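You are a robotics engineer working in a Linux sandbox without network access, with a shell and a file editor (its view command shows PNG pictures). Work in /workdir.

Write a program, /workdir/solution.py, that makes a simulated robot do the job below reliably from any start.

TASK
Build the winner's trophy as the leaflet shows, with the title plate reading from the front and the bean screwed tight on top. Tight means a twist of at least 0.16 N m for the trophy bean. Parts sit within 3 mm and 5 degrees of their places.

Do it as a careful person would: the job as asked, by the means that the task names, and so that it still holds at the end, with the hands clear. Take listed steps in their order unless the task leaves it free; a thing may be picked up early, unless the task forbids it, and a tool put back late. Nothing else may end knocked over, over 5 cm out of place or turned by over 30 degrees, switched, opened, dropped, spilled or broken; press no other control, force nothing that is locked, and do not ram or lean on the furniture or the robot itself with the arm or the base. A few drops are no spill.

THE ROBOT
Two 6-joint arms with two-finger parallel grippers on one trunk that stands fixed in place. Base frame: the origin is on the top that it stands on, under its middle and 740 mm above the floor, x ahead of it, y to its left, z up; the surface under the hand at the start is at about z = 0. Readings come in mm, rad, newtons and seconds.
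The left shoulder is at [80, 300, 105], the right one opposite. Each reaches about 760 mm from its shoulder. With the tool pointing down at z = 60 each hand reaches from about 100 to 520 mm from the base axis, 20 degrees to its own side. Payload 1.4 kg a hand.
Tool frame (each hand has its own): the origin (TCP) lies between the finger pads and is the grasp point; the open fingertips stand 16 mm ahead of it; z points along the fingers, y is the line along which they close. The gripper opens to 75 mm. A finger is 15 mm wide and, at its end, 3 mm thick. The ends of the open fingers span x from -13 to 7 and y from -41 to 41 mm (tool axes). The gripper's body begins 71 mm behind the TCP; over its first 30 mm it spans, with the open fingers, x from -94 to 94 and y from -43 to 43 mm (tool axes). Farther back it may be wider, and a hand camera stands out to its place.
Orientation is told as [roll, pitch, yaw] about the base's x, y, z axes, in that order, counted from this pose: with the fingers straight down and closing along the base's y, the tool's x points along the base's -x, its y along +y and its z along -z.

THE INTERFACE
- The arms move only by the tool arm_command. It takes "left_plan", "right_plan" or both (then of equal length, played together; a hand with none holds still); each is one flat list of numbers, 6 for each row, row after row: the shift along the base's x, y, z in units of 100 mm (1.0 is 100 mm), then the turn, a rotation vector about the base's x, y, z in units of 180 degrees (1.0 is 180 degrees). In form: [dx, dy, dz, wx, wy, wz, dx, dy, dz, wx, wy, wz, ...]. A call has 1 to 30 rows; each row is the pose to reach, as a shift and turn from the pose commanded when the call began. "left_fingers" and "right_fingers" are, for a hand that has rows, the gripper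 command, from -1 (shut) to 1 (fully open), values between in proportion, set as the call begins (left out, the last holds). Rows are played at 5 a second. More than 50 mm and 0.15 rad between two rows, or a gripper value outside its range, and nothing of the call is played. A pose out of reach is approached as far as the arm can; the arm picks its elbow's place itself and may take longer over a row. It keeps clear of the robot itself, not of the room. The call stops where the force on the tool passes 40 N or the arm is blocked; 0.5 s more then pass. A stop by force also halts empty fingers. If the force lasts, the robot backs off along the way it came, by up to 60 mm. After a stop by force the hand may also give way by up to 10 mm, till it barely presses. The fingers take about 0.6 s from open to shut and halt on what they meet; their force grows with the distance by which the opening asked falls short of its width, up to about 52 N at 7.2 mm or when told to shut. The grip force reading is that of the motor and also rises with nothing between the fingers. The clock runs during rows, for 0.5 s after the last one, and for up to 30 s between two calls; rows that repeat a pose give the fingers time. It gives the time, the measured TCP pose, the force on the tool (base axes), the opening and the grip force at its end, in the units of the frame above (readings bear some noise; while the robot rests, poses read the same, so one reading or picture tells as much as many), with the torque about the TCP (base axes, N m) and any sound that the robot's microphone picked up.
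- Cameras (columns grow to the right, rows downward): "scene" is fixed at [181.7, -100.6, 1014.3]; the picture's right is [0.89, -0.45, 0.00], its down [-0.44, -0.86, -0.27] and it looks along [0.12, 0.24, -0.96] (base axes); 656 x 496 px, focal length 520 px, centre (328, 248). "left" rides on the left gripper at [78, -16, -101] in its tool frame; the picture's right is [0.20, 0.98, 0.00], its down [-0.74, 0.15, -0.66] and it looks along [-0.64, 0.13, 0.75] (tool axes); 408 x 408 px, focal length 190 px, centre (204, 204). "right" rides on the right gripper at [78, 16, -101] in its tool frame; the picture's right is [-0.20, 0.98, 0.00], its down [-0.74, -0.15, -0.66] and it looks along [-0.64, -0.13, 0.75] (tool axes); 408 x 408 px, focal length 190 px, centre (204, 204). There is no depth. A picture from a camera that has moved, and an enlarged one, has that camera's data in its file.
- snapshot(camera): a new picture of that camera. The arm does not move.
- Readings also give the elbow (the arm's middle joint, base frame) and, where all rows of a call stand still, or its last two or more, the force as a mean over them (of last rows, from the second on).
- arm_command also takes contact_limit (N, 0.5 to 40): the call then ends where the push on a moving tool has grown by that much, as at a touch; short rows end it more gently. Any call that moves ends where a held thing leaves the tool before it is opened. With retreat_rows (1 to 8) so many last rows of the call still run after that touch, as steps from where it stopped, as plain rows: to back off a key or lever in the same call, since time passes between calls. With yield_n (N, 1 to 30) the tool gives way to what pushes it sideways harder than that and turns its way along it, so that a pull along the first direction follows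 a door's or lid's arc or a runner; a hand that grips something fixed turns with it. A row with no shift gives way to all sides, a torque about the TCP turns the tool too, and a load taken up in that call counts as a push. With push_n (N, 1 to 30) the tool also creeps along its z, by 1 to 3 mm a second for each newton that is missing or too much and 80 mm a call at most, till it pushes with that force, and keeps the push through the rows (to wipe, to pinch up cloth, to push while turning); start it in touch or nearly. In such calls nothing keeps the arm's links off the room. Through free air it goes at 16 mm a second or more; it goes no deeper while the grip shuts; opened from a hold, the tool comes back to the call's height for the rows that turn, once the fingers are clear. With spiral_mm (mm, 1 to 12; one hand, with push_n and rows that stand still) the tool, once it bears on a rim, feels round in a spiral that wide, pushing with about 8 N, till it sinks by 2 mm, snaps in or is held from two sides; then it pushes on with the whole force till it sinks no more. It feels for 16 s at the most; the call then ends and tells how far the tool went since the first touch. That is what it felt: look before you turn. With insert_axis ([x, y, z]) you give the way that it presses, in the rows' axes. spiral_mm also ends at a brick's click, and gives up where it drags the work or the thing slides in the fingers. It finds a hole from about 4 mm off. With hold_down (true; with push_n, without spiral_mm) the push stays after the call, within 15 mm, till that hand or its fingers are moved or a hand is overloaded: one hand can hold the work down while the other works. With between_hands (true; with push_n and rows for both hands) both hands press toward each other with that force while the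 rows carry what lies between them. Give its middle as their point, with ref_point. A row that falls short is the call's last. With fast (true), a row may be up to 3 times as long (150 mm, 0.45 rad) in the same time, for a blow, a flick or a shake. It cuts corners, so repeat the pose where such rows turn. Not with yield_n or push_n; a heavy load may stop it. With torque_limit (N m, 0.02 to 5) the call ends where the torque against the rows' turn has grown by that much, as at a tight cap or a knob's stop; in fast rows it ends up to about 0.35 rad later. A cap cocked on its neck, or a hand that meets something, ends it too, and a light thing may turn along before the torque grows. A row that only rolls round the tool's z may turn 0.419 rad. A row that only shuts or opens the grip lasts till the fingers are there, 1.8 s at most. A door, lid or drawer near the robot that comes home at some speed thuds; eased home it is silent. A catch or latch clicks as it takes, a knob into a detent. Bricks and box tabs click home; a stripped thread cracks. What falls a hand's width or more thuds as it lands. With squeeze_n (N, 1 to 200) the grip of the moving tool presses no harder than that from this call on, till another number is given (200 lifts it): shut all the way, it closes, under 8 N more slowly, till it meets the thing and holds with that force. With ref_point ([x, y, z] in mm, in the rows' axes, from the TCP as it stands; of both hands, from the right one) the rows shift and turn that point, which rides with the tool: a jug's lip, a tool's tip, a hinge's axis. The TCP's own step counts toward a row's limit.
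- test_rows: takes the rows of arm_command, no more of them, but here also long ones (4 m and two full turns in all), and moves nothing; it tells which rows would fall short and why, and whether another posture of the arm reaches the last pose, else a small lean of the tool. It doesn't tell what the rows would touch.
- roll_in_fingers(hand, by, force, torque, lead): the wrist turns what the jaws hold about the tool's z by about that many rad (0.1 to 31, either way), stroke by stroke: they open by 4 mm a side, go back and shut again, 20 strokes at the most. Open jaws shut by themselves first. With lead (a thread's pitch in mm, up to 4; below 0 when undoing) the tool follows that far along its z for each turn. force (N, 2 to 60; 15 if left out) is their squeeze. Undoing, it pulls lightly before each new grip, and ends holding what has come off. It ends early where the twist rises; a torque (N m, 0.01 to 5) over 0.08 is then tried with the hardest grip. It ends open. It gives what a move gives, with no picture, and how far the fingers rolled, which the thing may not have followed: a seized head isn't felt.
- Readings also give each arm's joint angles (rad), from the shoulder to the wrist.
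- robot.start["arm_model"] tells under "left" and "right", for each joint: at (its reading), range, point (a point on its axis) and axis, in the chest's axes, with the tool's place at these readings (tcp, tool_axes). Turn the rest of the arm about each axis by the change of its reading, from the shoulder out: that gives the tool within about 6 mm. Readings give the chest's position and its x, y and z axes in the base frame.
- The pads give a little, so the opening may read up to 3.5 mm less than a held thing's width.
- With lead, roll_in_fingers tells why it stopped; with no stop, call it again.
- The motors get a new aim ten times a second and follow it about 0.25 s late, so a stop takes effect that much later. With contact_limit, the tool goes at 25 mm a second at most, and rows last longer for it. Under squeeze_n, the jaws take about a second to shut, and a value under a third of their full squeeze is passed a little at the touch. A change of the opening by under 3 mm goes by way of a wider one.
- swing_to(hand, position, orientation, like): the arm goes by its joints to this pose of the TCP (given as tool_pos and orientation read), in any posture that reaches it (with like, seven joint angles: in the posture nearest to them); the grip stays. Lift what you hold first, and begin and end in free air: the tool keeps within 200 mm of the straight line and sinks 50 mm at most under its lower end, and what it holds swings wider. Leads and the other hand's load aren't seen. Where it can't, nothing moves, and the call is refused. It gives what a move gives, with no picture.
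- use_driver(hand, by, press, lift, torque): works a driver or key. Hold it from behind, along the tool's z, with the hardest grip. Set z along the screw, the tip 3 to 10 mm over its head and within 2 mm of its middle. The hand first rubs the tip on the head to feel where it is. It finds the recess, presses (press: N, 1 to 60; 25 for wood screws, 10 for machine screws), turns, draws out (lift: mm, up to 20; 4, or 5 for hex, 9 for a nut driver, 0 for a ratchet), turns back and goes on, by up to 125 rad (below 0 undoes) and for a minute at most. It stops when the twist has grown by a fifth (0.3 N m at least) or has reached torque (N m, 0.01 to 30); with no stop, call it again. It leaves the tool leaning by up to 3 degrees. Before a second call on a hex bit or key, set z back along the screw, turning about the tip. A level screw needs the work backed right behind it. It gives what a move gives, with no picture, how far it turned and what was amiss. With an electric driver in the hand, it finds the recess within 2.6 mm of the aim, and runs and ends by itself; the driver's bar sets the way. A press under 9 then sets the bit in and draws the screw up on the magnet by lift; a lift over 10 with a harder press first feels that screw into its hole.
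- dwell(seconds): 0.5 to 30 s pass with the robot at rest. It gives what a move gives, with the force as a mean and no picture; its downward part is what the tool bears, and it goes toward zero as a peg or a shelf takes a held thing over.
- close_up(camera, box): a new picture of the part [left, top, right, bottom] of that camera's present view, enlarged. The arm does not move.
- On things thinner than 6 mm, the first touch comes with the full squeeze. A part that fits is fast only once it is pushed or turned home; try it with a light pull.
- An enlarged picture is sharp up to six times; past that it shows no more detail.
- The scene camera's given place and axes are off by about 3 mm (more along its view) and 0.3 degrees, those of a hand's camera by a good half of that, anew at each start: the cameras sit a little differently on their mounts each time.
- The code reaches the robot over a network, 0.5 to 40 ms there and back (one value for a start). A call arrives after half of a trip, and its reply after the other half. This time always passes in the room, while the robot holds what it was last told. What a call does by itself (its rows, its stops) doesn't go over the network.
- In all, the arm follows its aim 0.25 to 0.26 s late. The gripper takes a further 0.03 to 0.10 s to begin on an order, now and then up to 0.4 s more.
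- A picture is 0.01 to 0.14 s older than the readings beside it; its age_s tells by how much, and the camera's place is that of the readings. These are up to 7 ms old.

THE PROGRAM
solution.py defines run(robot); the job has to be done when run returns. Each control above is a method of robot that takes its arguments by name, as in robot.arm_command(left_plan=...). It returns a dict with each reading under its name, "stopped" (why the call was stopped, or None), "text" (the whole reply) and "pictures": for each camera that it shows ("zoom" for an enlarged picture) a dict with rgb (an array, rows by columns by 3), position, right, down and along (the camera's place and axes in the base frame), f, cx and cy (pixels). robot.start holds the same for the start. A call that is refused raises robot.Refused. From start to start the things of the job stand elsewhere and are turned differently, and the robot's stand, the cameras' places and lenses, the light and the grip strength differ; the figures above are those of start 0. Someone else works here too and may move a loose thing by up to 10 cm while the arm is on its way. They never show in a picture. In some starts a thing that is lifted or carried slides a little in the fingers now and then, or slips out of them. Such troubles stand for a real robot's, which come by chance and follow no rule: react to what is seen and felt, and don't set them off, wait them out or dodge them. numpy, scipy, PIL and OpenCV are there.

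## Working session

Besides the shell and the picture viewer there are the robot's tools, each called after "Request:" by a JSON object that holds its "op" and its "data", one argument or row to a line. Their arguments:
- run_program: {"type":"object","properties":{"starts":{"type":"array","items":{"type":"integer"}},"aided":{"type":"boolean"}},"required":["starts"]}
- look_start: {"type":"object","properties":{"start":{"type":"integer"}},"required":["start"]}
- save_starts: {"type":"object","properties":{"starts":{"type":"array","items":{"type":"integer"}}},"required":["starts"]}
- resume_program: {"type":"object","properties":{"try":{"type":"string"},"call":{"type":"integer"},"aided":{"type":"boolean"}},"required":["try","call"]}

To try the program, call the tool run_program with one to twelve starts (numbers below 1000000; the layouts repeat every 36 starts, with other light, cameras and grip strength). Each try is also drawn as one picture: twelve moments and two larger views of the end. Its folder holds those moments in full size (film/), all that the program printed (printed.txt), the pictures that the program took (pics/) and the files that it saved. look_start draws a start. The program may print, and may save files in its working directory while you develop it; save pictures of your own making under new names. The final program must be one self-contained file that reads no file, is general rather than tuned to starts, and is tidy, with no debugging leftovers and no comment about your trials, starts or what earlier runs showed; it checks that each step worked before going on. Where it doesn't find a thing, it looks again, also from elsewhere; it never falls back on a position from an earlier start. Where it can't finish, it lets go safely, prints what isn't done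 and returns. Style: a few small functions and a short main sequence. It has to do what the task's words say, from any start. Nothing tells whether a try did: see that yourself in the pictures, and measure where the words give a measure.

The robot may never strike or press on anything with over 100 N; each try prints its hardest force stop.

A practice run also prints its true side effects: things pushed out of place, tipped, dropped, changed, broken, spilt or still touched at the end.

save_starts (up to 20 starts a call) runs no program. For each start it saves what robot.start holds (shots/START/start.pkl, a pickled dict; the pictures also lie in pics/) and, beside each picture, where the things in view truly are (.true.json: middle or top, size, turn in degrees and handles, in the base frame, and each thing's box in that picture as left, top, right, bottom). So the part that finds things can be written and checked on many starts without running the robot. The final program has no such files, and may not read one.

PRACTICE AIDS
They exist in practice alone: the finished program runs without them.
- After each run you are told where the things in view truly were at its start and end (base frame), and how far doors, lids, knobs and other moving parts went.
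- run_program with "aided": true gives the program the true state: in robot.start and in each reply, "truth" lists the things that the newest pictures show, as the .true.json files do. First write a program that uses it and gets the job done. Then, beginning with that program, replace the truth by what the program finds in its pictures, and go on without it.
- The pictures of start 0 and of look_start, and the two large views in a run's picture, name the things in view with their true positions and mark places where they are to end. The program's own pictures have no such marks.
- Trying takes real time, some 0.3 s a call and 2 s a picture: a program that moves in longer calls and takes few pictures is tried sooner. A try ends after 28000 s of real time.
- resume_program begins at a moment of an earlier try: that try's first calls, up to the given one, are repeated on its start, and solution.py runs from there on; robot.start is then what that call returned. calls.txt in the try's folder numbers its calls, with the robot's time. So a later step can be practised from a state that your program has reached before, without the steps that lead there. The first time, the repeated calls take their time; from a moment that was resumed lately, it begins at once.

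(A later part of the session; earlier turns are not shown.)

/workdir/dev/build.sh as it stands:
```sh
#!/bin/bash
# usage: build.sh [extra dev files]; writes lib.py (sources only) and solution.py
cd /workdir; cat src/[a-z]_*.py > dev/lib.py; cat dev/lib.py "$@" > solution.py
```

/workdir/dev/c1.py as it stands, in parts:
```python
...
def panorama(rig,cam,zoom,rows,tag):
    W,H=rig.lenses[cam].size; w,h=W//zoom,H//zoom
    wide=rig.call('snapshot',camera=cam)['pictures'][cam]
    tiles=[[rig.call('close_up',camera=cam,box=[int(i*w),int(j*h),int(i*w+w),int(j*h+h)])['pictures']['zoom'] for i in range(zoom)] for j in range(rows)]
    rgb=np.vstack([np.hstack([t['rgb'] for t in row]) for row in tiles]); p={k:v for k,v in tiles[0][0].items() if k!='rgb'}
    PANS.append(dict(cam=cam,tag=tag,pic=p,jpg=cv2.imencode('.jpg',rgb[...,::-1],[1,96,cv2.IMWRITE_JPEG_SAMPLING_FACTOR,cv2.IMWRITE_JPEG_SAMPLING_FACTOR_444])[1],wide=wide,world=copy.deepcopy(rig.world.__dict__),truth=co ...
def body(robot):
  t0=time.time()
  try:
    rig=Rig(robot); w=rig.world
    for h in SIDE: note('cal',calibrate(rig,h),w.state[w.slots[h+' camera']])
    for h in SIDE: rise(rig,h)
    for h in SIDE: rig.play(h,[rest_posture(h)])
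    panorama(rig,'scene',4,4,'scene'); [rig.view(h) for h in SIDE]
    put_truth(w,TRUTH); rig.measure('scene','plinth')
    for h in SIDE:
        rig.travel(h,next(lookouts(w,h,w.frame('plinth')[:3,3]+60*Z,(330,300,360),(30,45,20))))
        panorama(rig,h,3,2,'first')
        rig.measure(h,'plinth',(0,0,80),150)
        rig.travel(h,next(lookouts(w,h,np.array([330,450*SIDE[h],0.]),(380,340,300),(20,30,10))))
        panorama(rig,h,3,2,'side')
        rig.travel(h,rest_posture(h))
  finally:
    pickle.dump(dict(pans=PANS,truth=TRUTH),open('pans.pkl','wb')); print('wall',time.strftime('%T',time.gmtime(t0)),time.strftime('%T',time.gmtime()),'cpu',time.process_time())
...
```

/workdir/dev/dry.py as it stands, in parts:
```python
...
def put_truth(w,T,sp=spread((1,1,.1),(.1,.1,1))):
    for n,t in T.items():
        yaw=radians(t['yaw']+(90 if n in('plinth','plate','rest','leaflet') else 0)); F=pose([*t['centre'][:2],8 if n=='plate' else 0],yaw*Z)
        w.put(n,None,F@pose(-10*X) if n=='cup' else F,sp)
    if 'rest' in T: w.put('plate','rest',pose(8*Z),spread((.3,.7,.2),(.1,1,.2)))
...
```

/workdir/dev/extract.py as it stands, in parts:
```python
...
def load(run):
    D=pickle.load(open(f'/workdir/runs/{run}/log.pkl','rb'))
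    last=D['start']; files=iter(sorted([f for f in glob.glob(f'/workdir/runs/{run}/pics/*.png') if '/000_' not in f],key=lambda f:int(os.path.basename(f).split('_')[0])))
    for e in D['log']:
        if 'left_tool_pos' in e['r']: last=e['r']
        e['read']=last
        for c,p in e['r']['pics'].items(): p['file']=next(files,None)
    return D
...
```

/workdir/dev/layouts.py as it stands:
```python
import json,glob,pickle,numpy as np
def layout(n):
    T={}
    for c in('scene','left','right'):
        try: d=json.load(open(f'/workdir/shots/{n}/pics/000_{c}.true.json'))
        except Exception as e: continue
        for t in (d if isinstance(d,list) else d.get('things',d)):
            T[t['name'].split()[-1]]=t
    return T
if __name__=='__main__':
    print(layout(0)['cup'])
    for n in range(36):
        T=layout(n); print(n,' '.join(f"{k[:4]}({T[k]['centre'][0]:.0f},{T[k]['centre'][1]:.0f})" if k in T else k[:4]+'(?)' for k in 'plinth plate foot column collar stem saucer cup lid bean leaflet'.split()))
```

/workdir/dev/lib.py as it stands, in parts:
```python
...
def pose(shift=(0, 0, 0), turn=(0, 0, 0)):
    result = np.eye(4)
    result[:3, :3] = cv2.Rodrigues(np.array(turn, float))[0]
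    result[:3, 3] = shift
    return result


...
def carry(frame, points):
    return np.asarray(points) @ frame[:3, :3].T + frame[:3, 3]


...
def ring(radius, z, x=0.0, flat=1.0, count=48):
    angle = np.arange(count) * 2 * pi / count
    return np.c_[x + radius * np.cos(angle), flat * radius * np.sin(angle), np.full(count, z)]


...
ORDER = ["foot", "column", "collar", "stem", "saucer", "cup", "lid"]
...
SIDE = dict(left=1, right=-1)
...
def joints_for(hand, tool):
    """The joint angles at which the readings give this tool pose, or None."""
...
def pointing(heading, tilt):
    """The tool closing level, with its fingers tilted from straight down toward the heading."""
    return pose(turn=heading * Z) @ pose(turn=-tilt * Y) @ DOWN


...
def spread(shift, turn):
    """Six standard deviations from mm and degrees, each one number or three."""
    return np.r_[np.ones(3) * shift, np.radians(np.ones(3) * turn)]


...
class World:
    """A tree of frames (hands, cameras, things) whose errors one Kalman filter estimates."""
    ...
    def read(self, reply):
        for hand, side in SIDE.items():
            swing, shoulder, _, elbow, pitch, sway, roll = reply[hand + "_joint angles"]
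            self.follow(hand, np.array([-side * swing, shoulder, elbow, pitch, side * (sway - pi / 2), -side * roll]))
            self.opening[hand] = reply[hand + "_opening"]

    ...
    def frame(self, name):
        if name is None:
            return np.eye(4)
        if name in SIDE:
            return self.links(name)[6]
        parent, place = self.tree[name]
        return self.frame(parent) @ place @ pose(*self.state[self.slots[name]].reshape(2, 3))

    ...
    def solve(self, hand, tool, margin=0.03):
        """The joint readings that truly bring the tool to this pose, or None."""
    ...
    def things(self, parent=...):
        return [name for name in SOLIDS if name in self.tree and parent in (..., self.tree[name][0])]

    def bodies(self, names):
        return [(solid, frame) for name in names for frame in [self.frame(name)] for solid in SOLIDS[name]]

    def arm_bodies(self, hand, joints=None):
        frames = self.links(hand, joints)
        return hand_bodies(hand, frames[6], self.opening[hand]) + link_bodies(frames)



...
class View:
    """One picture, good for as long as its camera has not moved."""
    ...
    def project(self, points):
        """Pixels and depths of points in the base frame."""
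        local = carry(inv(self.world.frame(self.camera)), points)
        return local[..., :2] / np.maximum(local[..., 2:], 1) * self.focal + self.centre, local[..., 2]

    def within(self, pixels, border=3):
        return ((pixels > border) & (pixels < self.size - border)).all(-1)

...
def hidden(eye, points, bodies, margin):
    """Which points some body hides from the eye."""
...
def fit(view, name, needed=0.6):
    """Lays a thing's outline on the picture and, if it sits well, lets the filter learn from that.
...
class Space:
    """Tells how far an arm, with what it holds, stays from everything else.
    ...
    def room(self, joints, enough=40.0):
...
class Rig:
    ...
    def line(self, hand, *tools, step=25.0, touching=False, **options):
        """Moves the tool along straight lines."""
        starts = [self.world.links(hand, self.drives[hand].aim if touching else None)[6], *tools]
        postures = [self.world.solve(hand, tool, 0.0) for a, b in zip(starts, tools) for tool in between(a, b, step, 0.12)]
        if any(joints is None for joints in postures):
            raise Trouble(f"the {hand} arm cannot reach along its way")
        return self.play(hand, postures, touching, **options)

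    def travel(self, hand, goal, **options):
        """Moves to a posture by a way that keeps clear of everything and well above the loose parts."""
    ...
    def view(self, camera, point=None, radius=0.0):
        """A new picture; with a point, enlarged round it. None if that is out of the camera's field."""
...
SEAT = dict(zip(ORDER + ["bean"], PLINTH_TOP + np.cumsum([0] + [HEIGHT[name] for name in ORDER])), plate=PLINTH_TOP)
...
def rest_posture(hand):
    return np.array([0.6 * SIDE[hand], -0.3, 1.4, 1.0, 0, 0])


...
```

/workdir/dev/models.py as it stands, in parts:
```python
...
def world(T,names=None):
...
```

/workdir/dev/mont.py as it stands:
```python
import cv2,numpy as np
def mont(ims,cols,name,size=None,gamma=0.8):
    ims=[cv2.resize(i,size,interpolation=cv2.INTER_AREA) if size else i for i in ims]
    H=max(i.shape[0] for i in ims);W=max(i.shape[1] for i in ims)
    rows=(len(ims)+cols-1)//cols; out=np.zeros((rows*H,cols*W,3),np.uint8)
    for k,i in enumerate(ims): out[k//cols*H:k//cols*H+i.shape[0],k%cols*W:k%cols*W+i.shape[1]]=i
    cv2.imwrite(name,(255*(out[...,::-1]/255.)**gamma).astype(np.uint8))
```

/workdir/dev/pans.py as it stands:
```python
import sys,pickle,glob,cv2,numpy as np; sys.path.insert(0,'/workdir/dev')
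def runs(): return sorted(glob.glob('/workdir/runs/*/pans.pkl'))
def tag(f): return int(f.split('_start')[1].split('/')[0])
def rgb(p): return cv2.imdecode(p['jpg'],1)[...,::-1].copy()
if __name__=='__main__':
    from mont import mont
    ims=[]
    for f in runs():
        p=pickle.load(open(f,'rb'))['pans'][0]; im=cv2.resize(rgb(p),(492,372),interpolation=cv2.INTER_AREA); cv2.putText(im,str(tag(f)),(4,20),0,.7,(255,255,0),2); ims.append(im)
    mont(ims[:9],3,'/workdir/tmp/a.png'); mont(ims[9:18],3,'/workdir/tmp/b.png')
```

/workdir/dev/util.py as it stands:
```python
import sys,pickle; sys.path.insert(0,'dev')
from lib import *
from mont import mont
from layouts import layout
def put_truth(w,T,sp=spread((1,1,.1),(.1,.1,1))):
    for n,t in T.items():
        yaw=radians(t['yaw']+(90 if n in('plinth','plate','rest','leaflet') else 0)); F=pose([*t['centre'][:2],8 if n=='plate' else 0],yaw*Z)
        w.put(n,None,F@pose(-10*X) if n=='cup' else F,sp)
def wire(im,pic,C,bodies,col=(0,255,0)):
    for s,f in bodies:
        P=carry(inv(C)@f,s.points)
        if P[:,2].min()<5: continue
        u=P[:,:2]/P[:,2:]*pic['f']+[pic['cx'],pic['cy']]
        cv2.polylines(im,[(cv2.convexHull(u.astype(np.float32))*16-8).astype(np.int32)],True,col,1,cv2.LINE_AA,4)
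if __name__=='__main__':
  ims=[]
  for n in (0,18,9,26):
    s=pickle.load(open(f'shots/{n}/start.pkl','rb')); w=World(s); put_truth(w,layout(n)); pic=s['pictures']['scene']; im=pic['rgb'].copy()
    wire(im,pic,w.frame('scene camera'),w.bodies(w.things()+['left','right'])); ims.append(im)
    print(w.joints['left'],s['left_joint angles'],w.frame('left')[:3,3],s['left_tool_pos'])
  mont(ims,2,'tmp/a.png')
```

View /workdir/tmp/a.png

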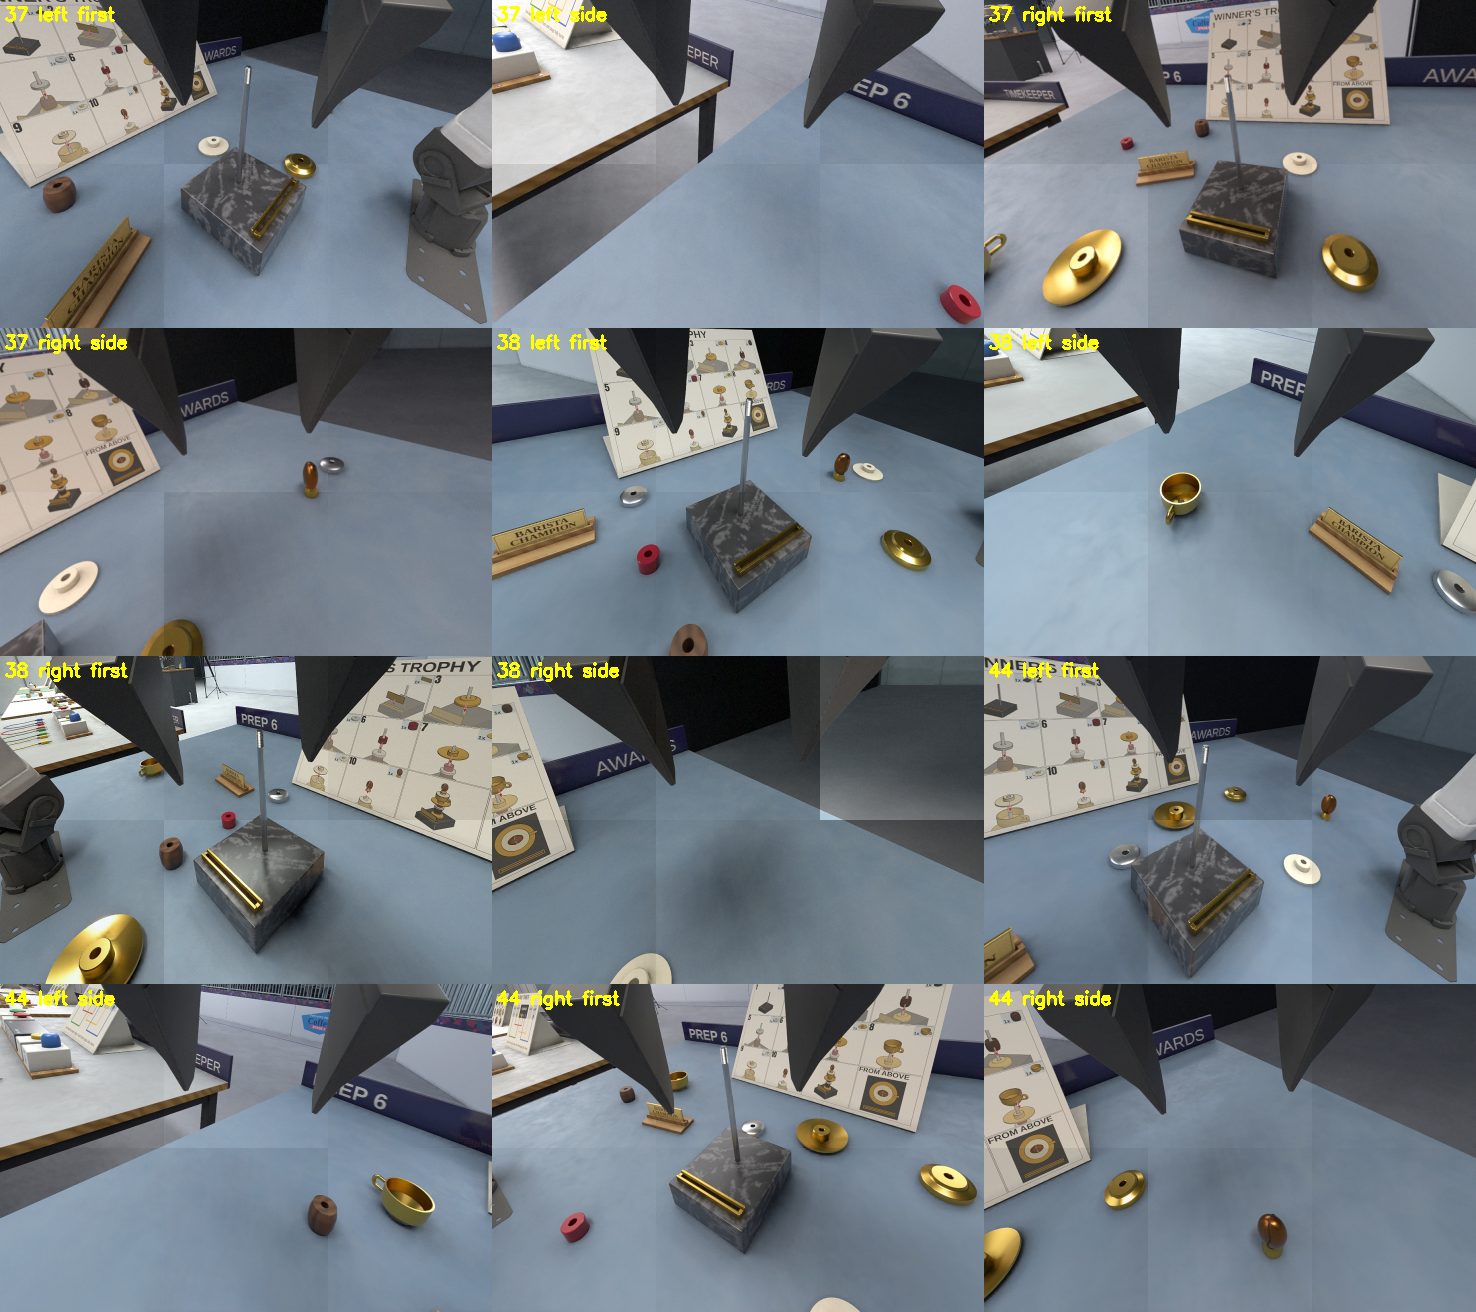

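View /workdir/tmp/b.png

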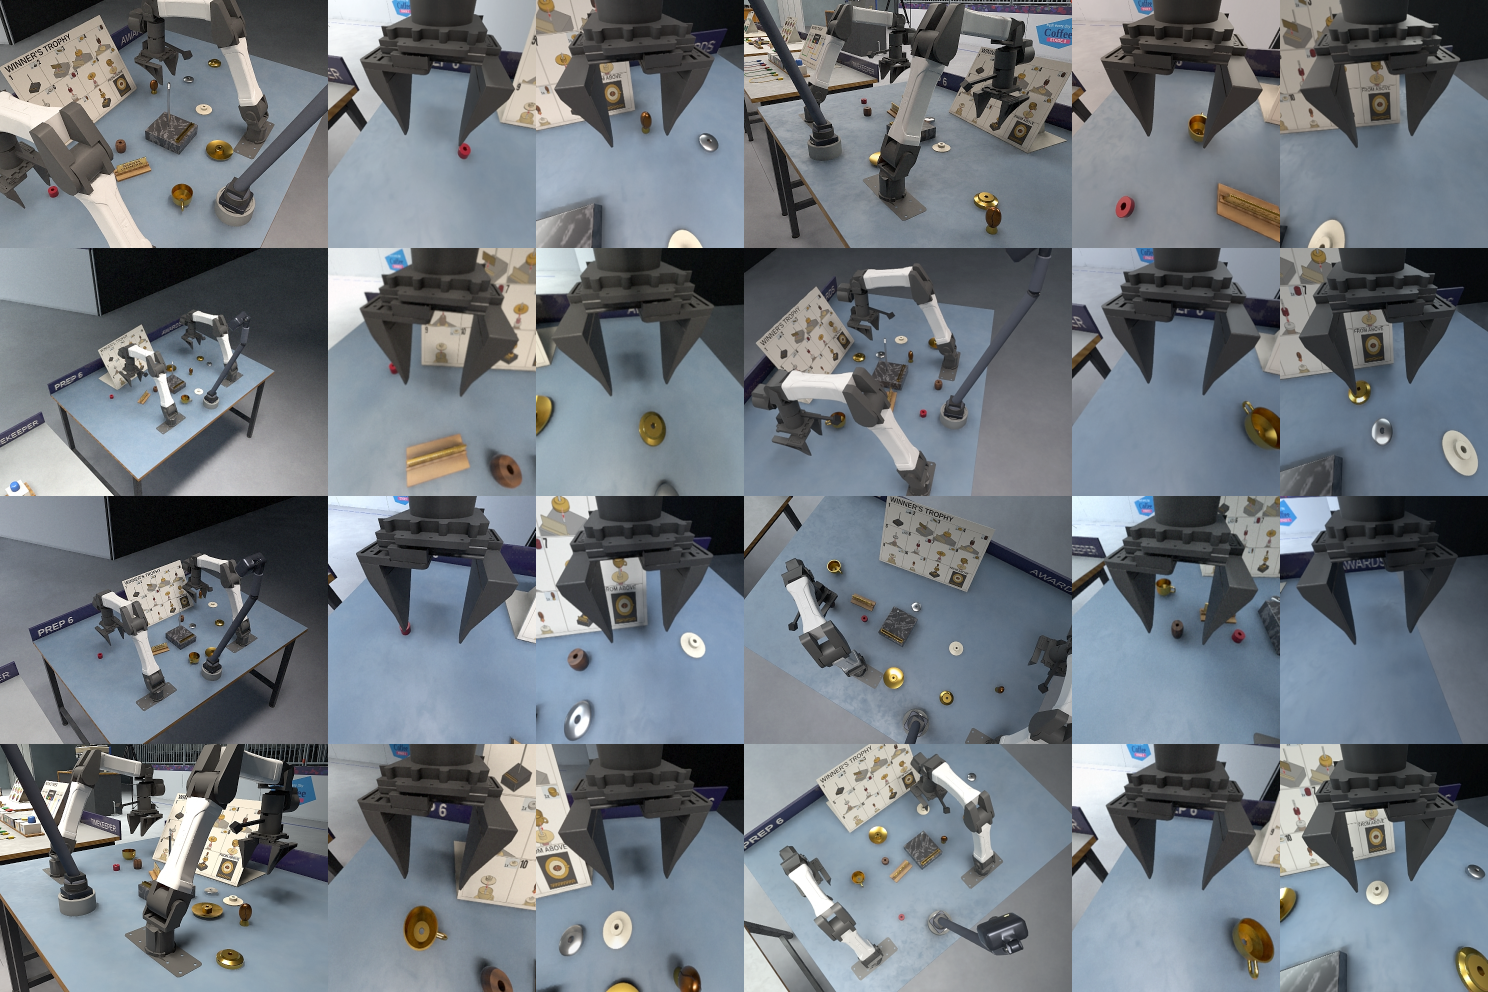

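```bash
cd /workdir; export OMP_NUM_THREADS=1; cat > dev/col0.py <<'EOF'
import sys; sys.path.insert(0,'dev')
from pans import *; from util import *
np.set_printoptions(precision=2,suppress=True,linewidth=170)
def tint(rgb):
    l=np.log(cv2.GaussianBlur(rgb.astype(np.float32),(0,0),1)+8); return np.dstack([l[...,0]-l[...,2],l[...,0]+l[...,2]-2*l[...,1],l.mean(2)])
def sil(v,n,shape):
    m=np.zeros(shape[:2],np.uint8)
    for s,f in v.world.bodies([n]):
        p,d=v.project(carry(f,s.points))
        if d.min()>10: cv2.fillConvexPoly(m,cv2.convexHull(p.astype(np.int32)),1)
    return m
R={}; TB=[]
for f in runs():
    D=pickle.load(open(f,'rb')); p=D['pans'][0]; w=World.__new__(World); w.__dict__.update(p['world']); put_truth(w,D['truth'],spread((.3,.3,.1),(.1,.1,.3)))
    big=View(w,'scene',dict(p['pic'],rgb=rgb(p)))
    for n in ['plinth','rest']+ORDER+['bean','leaflet']:
        if n not in w.tree: continue
        px,d=big.project(carry(w.frame(n),(0,0,15))); r=int({'plinth':130,'rest':80,'leaflet':300}.get(n,65)*big.focal/d)
        if not big.within(px,20): continue
        a=np.maximum(px.astype(int)-r,0); v=View(w,'scene',dict(rgb=big.rgb[a[1]:a[1]+2*r,a[0]:a[0]+2*r],f=big.focal,cx=big.centre[0]-a[0],cy=big.centre[1]-a[1]))
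        if hidden(w.frame(v.camera)[:3,3],carry(w.frame(n),ring(25,10,count=8)),w.arm_bodies('left')+w.arm_bodies('right')+w.bodies(['stand']),10).any(): continue
        if n!='leaflet' and (fit(v,n,.7) or 0)<.7: continue
        t=tint(v.rgb); m=sil(v,n,t.shape); ring_=(cv2.dilate(m,np.ones((41,41)))>0)&(cv2.dilate(m,np.ones((15,15)))==0); tb=np.median(t[ring_],0); x=t[cv2.erode(m,np.ones((3,3)))>0]-tb
        R.setdefault(n,[]).append(np.r_[np.median(x,0),np.percentile(x[:,0],15)]); TB.append(tb)
print('table',np.percentile(TB,[2,25,50,75,98],axis=0).T)
for n,a in R.items(): print(n,len(a),' | '.join(str(np.percentile(np.array(a)[:,i],[0,25,50,75,100])) for i in range(4)))
ims=[]
for f in runs()[7:11]:
    for p in pickle.load(open(f,'rb'))['pans'][1:3]:
        im=p['wide']['rgb'][::-1,::-1][100:]; t=tint(im); tb=np.median(t[150:].reshape(-1,3),0)
        ims+=[im,cv2.applyColorMap(np.clip((t[...,0]-tb[0])*255/.8+50,0,255).astype(np.uint8),cv2.COLORMAP_JET)[...,::-1]]
mont([cv2.resize(i,(372,281)) for i in ims],4,'tmp/a.png',gamma=1)
EOF
python dev/col0.py
```

```text
table [[-0.36 -0.29 -0.23 -0.17 -0.1 ]
 [-0.06 -0.02 -0.01  0.    0.04]
 [ 4.57  4.73  4.81  4.9   5.14]]
foot 12 [1.   1.28 1.31 1.33 1.38] | [-0.69 -0.65 -0.64 -0.62 -0.43] | [-0.87 -0.76 -0.68 -0.38 -0.15] | [0.54 0.82 0.94 1.07 1.12]
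collar 9 [0.17 0.21 0.23 0.24 0.27] | [-0.01  0.    0.01  0.01  0.02] | [-0.65 -0.23 -0.09  0.02  0.17] | [-0.02  0.09  0.13  0.18  0.2 ]
lid 12 [0.24 0.39 0.42 0.46 0.49] | [-0.07 -0.06 -0.06 -0.06 -0.02] | [0.41 0.48 0.52 0.53 0.61] | [0.2  0.37 0.4  0.44 0.47]
leaflet 11 [0.27 0.34 0.36 0.38 0.39] | [-0.03 -0.03 -0.02 -0.01  0.  ] | [0.15 0.33 0.39 0.44 0.79] | [0.24 0.32 0.35 0.36 0.38]
plinth 10 [0.23 0.23 0.23 0.24 0.26] | [0.   0.02 0.02 0.02 0.03] | [-0.63 -0.61 -0.59 -0.38 -0.08] | [0.05 0.2  0.21 0.21 0.23]
rest 10 [0.75 0.82 0.83 0.85 1.02] | [-0.15 -0.11 -0.1  -0.09 -0.08] | [-0.65 -0.3  -0.2  -0.16 -0.14] | [0.63 0.73 0.77 0.79 0.92]
column 9 [0.41 0.46 0.54 0.63 0.68] | [0.06 0.1  0.1  0.11 0.11] | [-1.02 -0.87 -0.56 -0.52 -0.27] | [0.29 0.33 0.33 0.35 0.39]
stem 12 [0.55 0.86 1.1  1.14 1.32] | [0.48 0.92 1.18 1.34 1.57] | [-1.09 -0.7  -0.6  -0.48 -0.35] | [-0.01  0.45  0.58  0.7   0.94]
saucer 7 [1.17 1.24 1.34 1.38 1.42] | [-0.67 -0.65 -0.65 -0.64 -0.61] | [-0.64 -0.56 -0.16 -0.11 -0.01] | [0.22 0.24 1.19 1.2  1.26]
cup 10 [1.25 1.63 1.67 1.83 1.97] | [-0.74 -0.67 -0.66 -0.63 -0.58] | [-1.07 -1.   -0.94 -0.87 -0.78] | [0.74 0.78 0.89 1.05 1.13]
bean 9 [0.86 1.01 1.1  1.18 1.48] | [-0.22 -0.19 -0.14 -0.12 -0.04] | [-1.18 -1.09 -1.05 -0.94 -0.88] | [0.25 0.54 0.68 0.76 1.04]
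```

View /workdir/tmp/a.png

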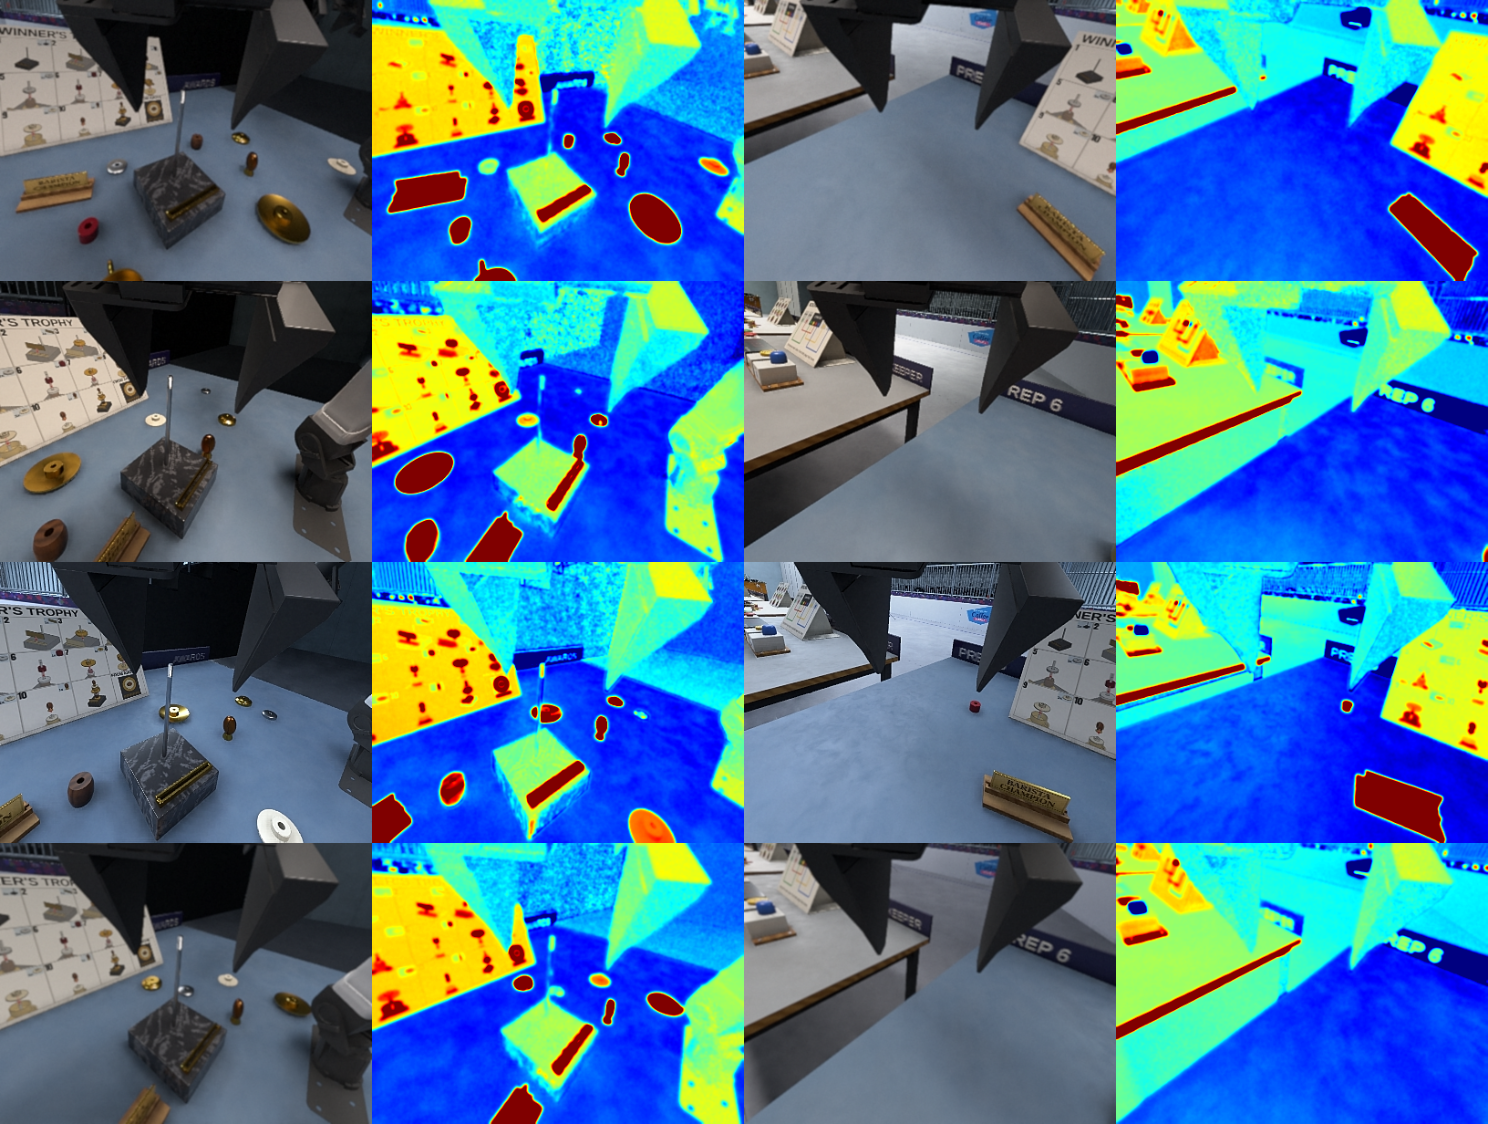

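```bash
cd /workdir; export OMP_NUM_THREADS=1; cat > tmp/t.py <<'EOF'
import sys; sys.path.insert(0,'dev')
from util import *
from pans import *
np.set_printoptions(precision=2,suppress=True,linewidth=170)
s=pickle.load(open('shots/0/start.pkl','rb')); w=World(s)
for z in (200,240,270,300,340):
    row=[]
    for r in (100,150,200,250,300,350):
        t=next((t for t in range(-10,90,2) if (j:=w.solve('left',pose((60+r,300,z))@pointing(0,radians(t)),.06)) is not None and Space(w,'left').room(j)>10),None); row.append(t)
    print(z,row)
# sideways looks
for z in (260,300):
  for hd in (30,60,90,120,150):
    print(z,hd,[next((t for t in range(0,90,2) if (j:=w.solve('left',pose((60+r,300,z))@pointing(-radians(hd),radians(t)),.06)) is not None and Space(w,'left').room(j)>10),None) for r in (100,150,200,250,300,350)])
L={n:layout(n) for n in range(36)}
for f in runs(): L[tag(f)%36]={**pickle.load(open(f,'rb'))['truth'],**L[tag(f)%36]}
im=np.full((750,1500,3),255,np.uint8); col=dict(plinth=(0,0,0),rest=(150,100,0),leaflet=(0,150,0),collar=(120,120,120),lid=(0,200,200),bean=(0,0,255))
for n,T in L.items():
    w=World(s); put_truth(w,T)
    for k in w.things():
        for so,f in w.bodies([k])[:1]: p=carry(f,so.points); cv2.polylines(im,[cv2.convexHull(np.c_[750-p[:,1],690-p[:,0]].astype(np.int32))],True,col.get(k,(255,0,0)),1)
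for y in (300,-300): cv2.circle(im,(750-y,630),48,(0,0,0),3)
cv2.imwrite('tmp/a.png',im[...,::-1]); print([(n,k) for n in L for k in list(SEAT)+['leaflet','rest'] if k not in L[n]])
EOF
python tmp/t.py
```

```text
200 [30, 18, 12, 10, 10, 14]
240 [40, 28, 22, 20, 20, 22]
270 [46, 36, 30, 26, 26, 26]
300 [None, 42, 36, 32, 32, 32]
340 [None, 50, 44, 42, 40, 40]
260 30 [None, None, 34, 28, 28, 28]
260 60 [None, None, None, None, None, 52]
260 90 [None, None, None, None, None, None]
260 120 [None, None, None, None, None, None]
260 150 [None, None, None, None, None, None]
300 30 [None, None, 46, 38, 36, 38]
300 60 [None, None, None, None, None, 68]
300 90 [None, None, None, None, None, None]
300 120 [None, None, None, None, None, None]
300 150 [None, None, None, None, None, None]
[]
```

View /workdir/tmp/a.png

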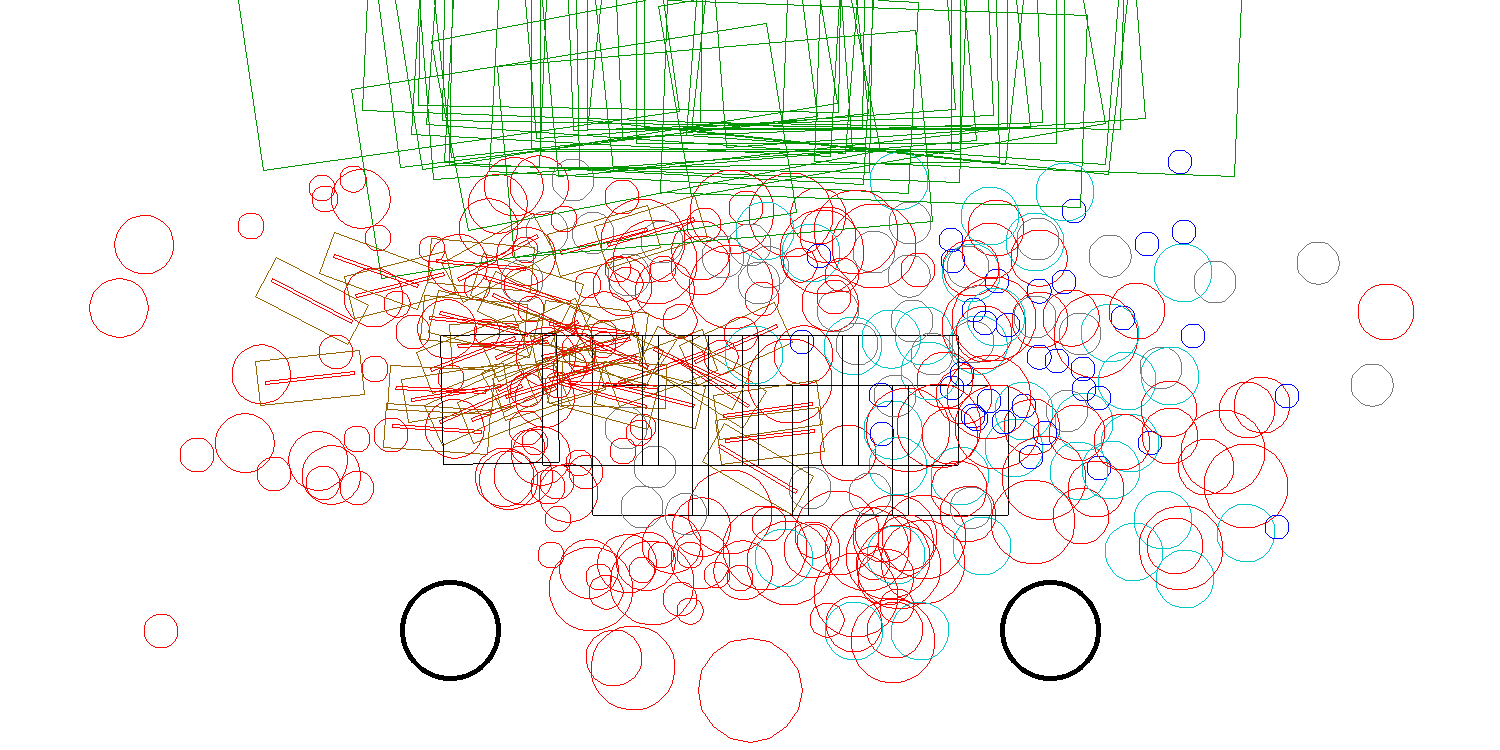

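```bash
cd /workdir; export OMP_NUM_THREADS=1; python - <<'EOF'
s=open('dev/c1.py').read()
a=s.index("    panorama(rig,'scene'"); b=s.index("  finally:")
s=s[:a]+'''    def post(h,swing,r,z,tilt):
        return joints_for(h,pose((60,300*SIDE[h],0),radians(swing)*SIDE[h]*Z)@pose((r,0,z))@pointing(0,radians(tilt)))
    for h in SIDE:
        for sw in (-55,-10,35,80):
            rig.travel(h,post(h,sw,210,270,31)); panorama(rig,h,3,2,'high%d'%sw)
        rig.travel(h,rest_posture(h))
    rig.view('scene'); put_truth(w,TRUTH)
    for h in SIDE:
        for sw in (-80,-25):
            j=post(h,sw,170,170,10)
            if Space(w,h).room(j)>35: rig.travel(h,j); panorama(rig,h,3,2,'low%d'%sw)
        rig.travel(h,rest_posture(h))
'''+s[b:]
open('dev/c2.py','w').write(s)
EOF
dev/build.sh dev/hooks.py dev/c2.py; python - <<'EOF'
import sys; sys.path.insert(0,'dev')
from util import *; from pans import *
w=World(pickle.load(open('shots/0/start.pkl','rb')))
for sw,r,z,t in((-55,210,270,31),(-80,170,170,10),(105,170,170,10)):
    j=joints_for('left',pose((60,300,0),radians(sw)*Z)@pose((r,0,z))@pointing(0,radians(t))); print(j,Space(w,'left').room(j))
ims=[]
for f in runs()[5:8:2]+runs()[-1:]:
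    p=pickle.load(open(f,'rb'))['pans'][0]; w.__dict__.update(p['world']); v=View(w,'scene',dict(p['pic'],rgb=rgb(p)))
    for y in(300,-300):
        g=np.mgrid[210:-40:-.5,y+120:y-120:-.5].transpose(1,2,0); px=v.project(np.dstack([g,np.zeros(g.shape[:2])]))[0].astype(np.float32); im=cv2.remap(v.rgb,px,None,1)
        for k in range(0,500,100): cv2.line(im,(0,k+20),(480,k+20),(255,255,0)); cv2.line(im,(k+40,0),(k+40,500),(255,255,0))
        ims.append(im)
mont(ims,3,'tmp/a.png')
EOF
```

```text
[-9.59931089e-01 -3.86436155e-01  1.56494328e+00  1.42203346e+00
 -9.08331451e-17  1.07502273e-16] 40.0
[-1.39626340e+00 -3.59420580e-01  1.92139413e+00  1.40508618e+00
 -1.10053183e-18  3.99602298e-18] 36.67364020415741
[ 1.83259571e+00 -3.59420580e-01  1.92139413e+00  1.40508618e+00
  3.06232625e-18 -5.78706191e-18] 36.67364020415738
```

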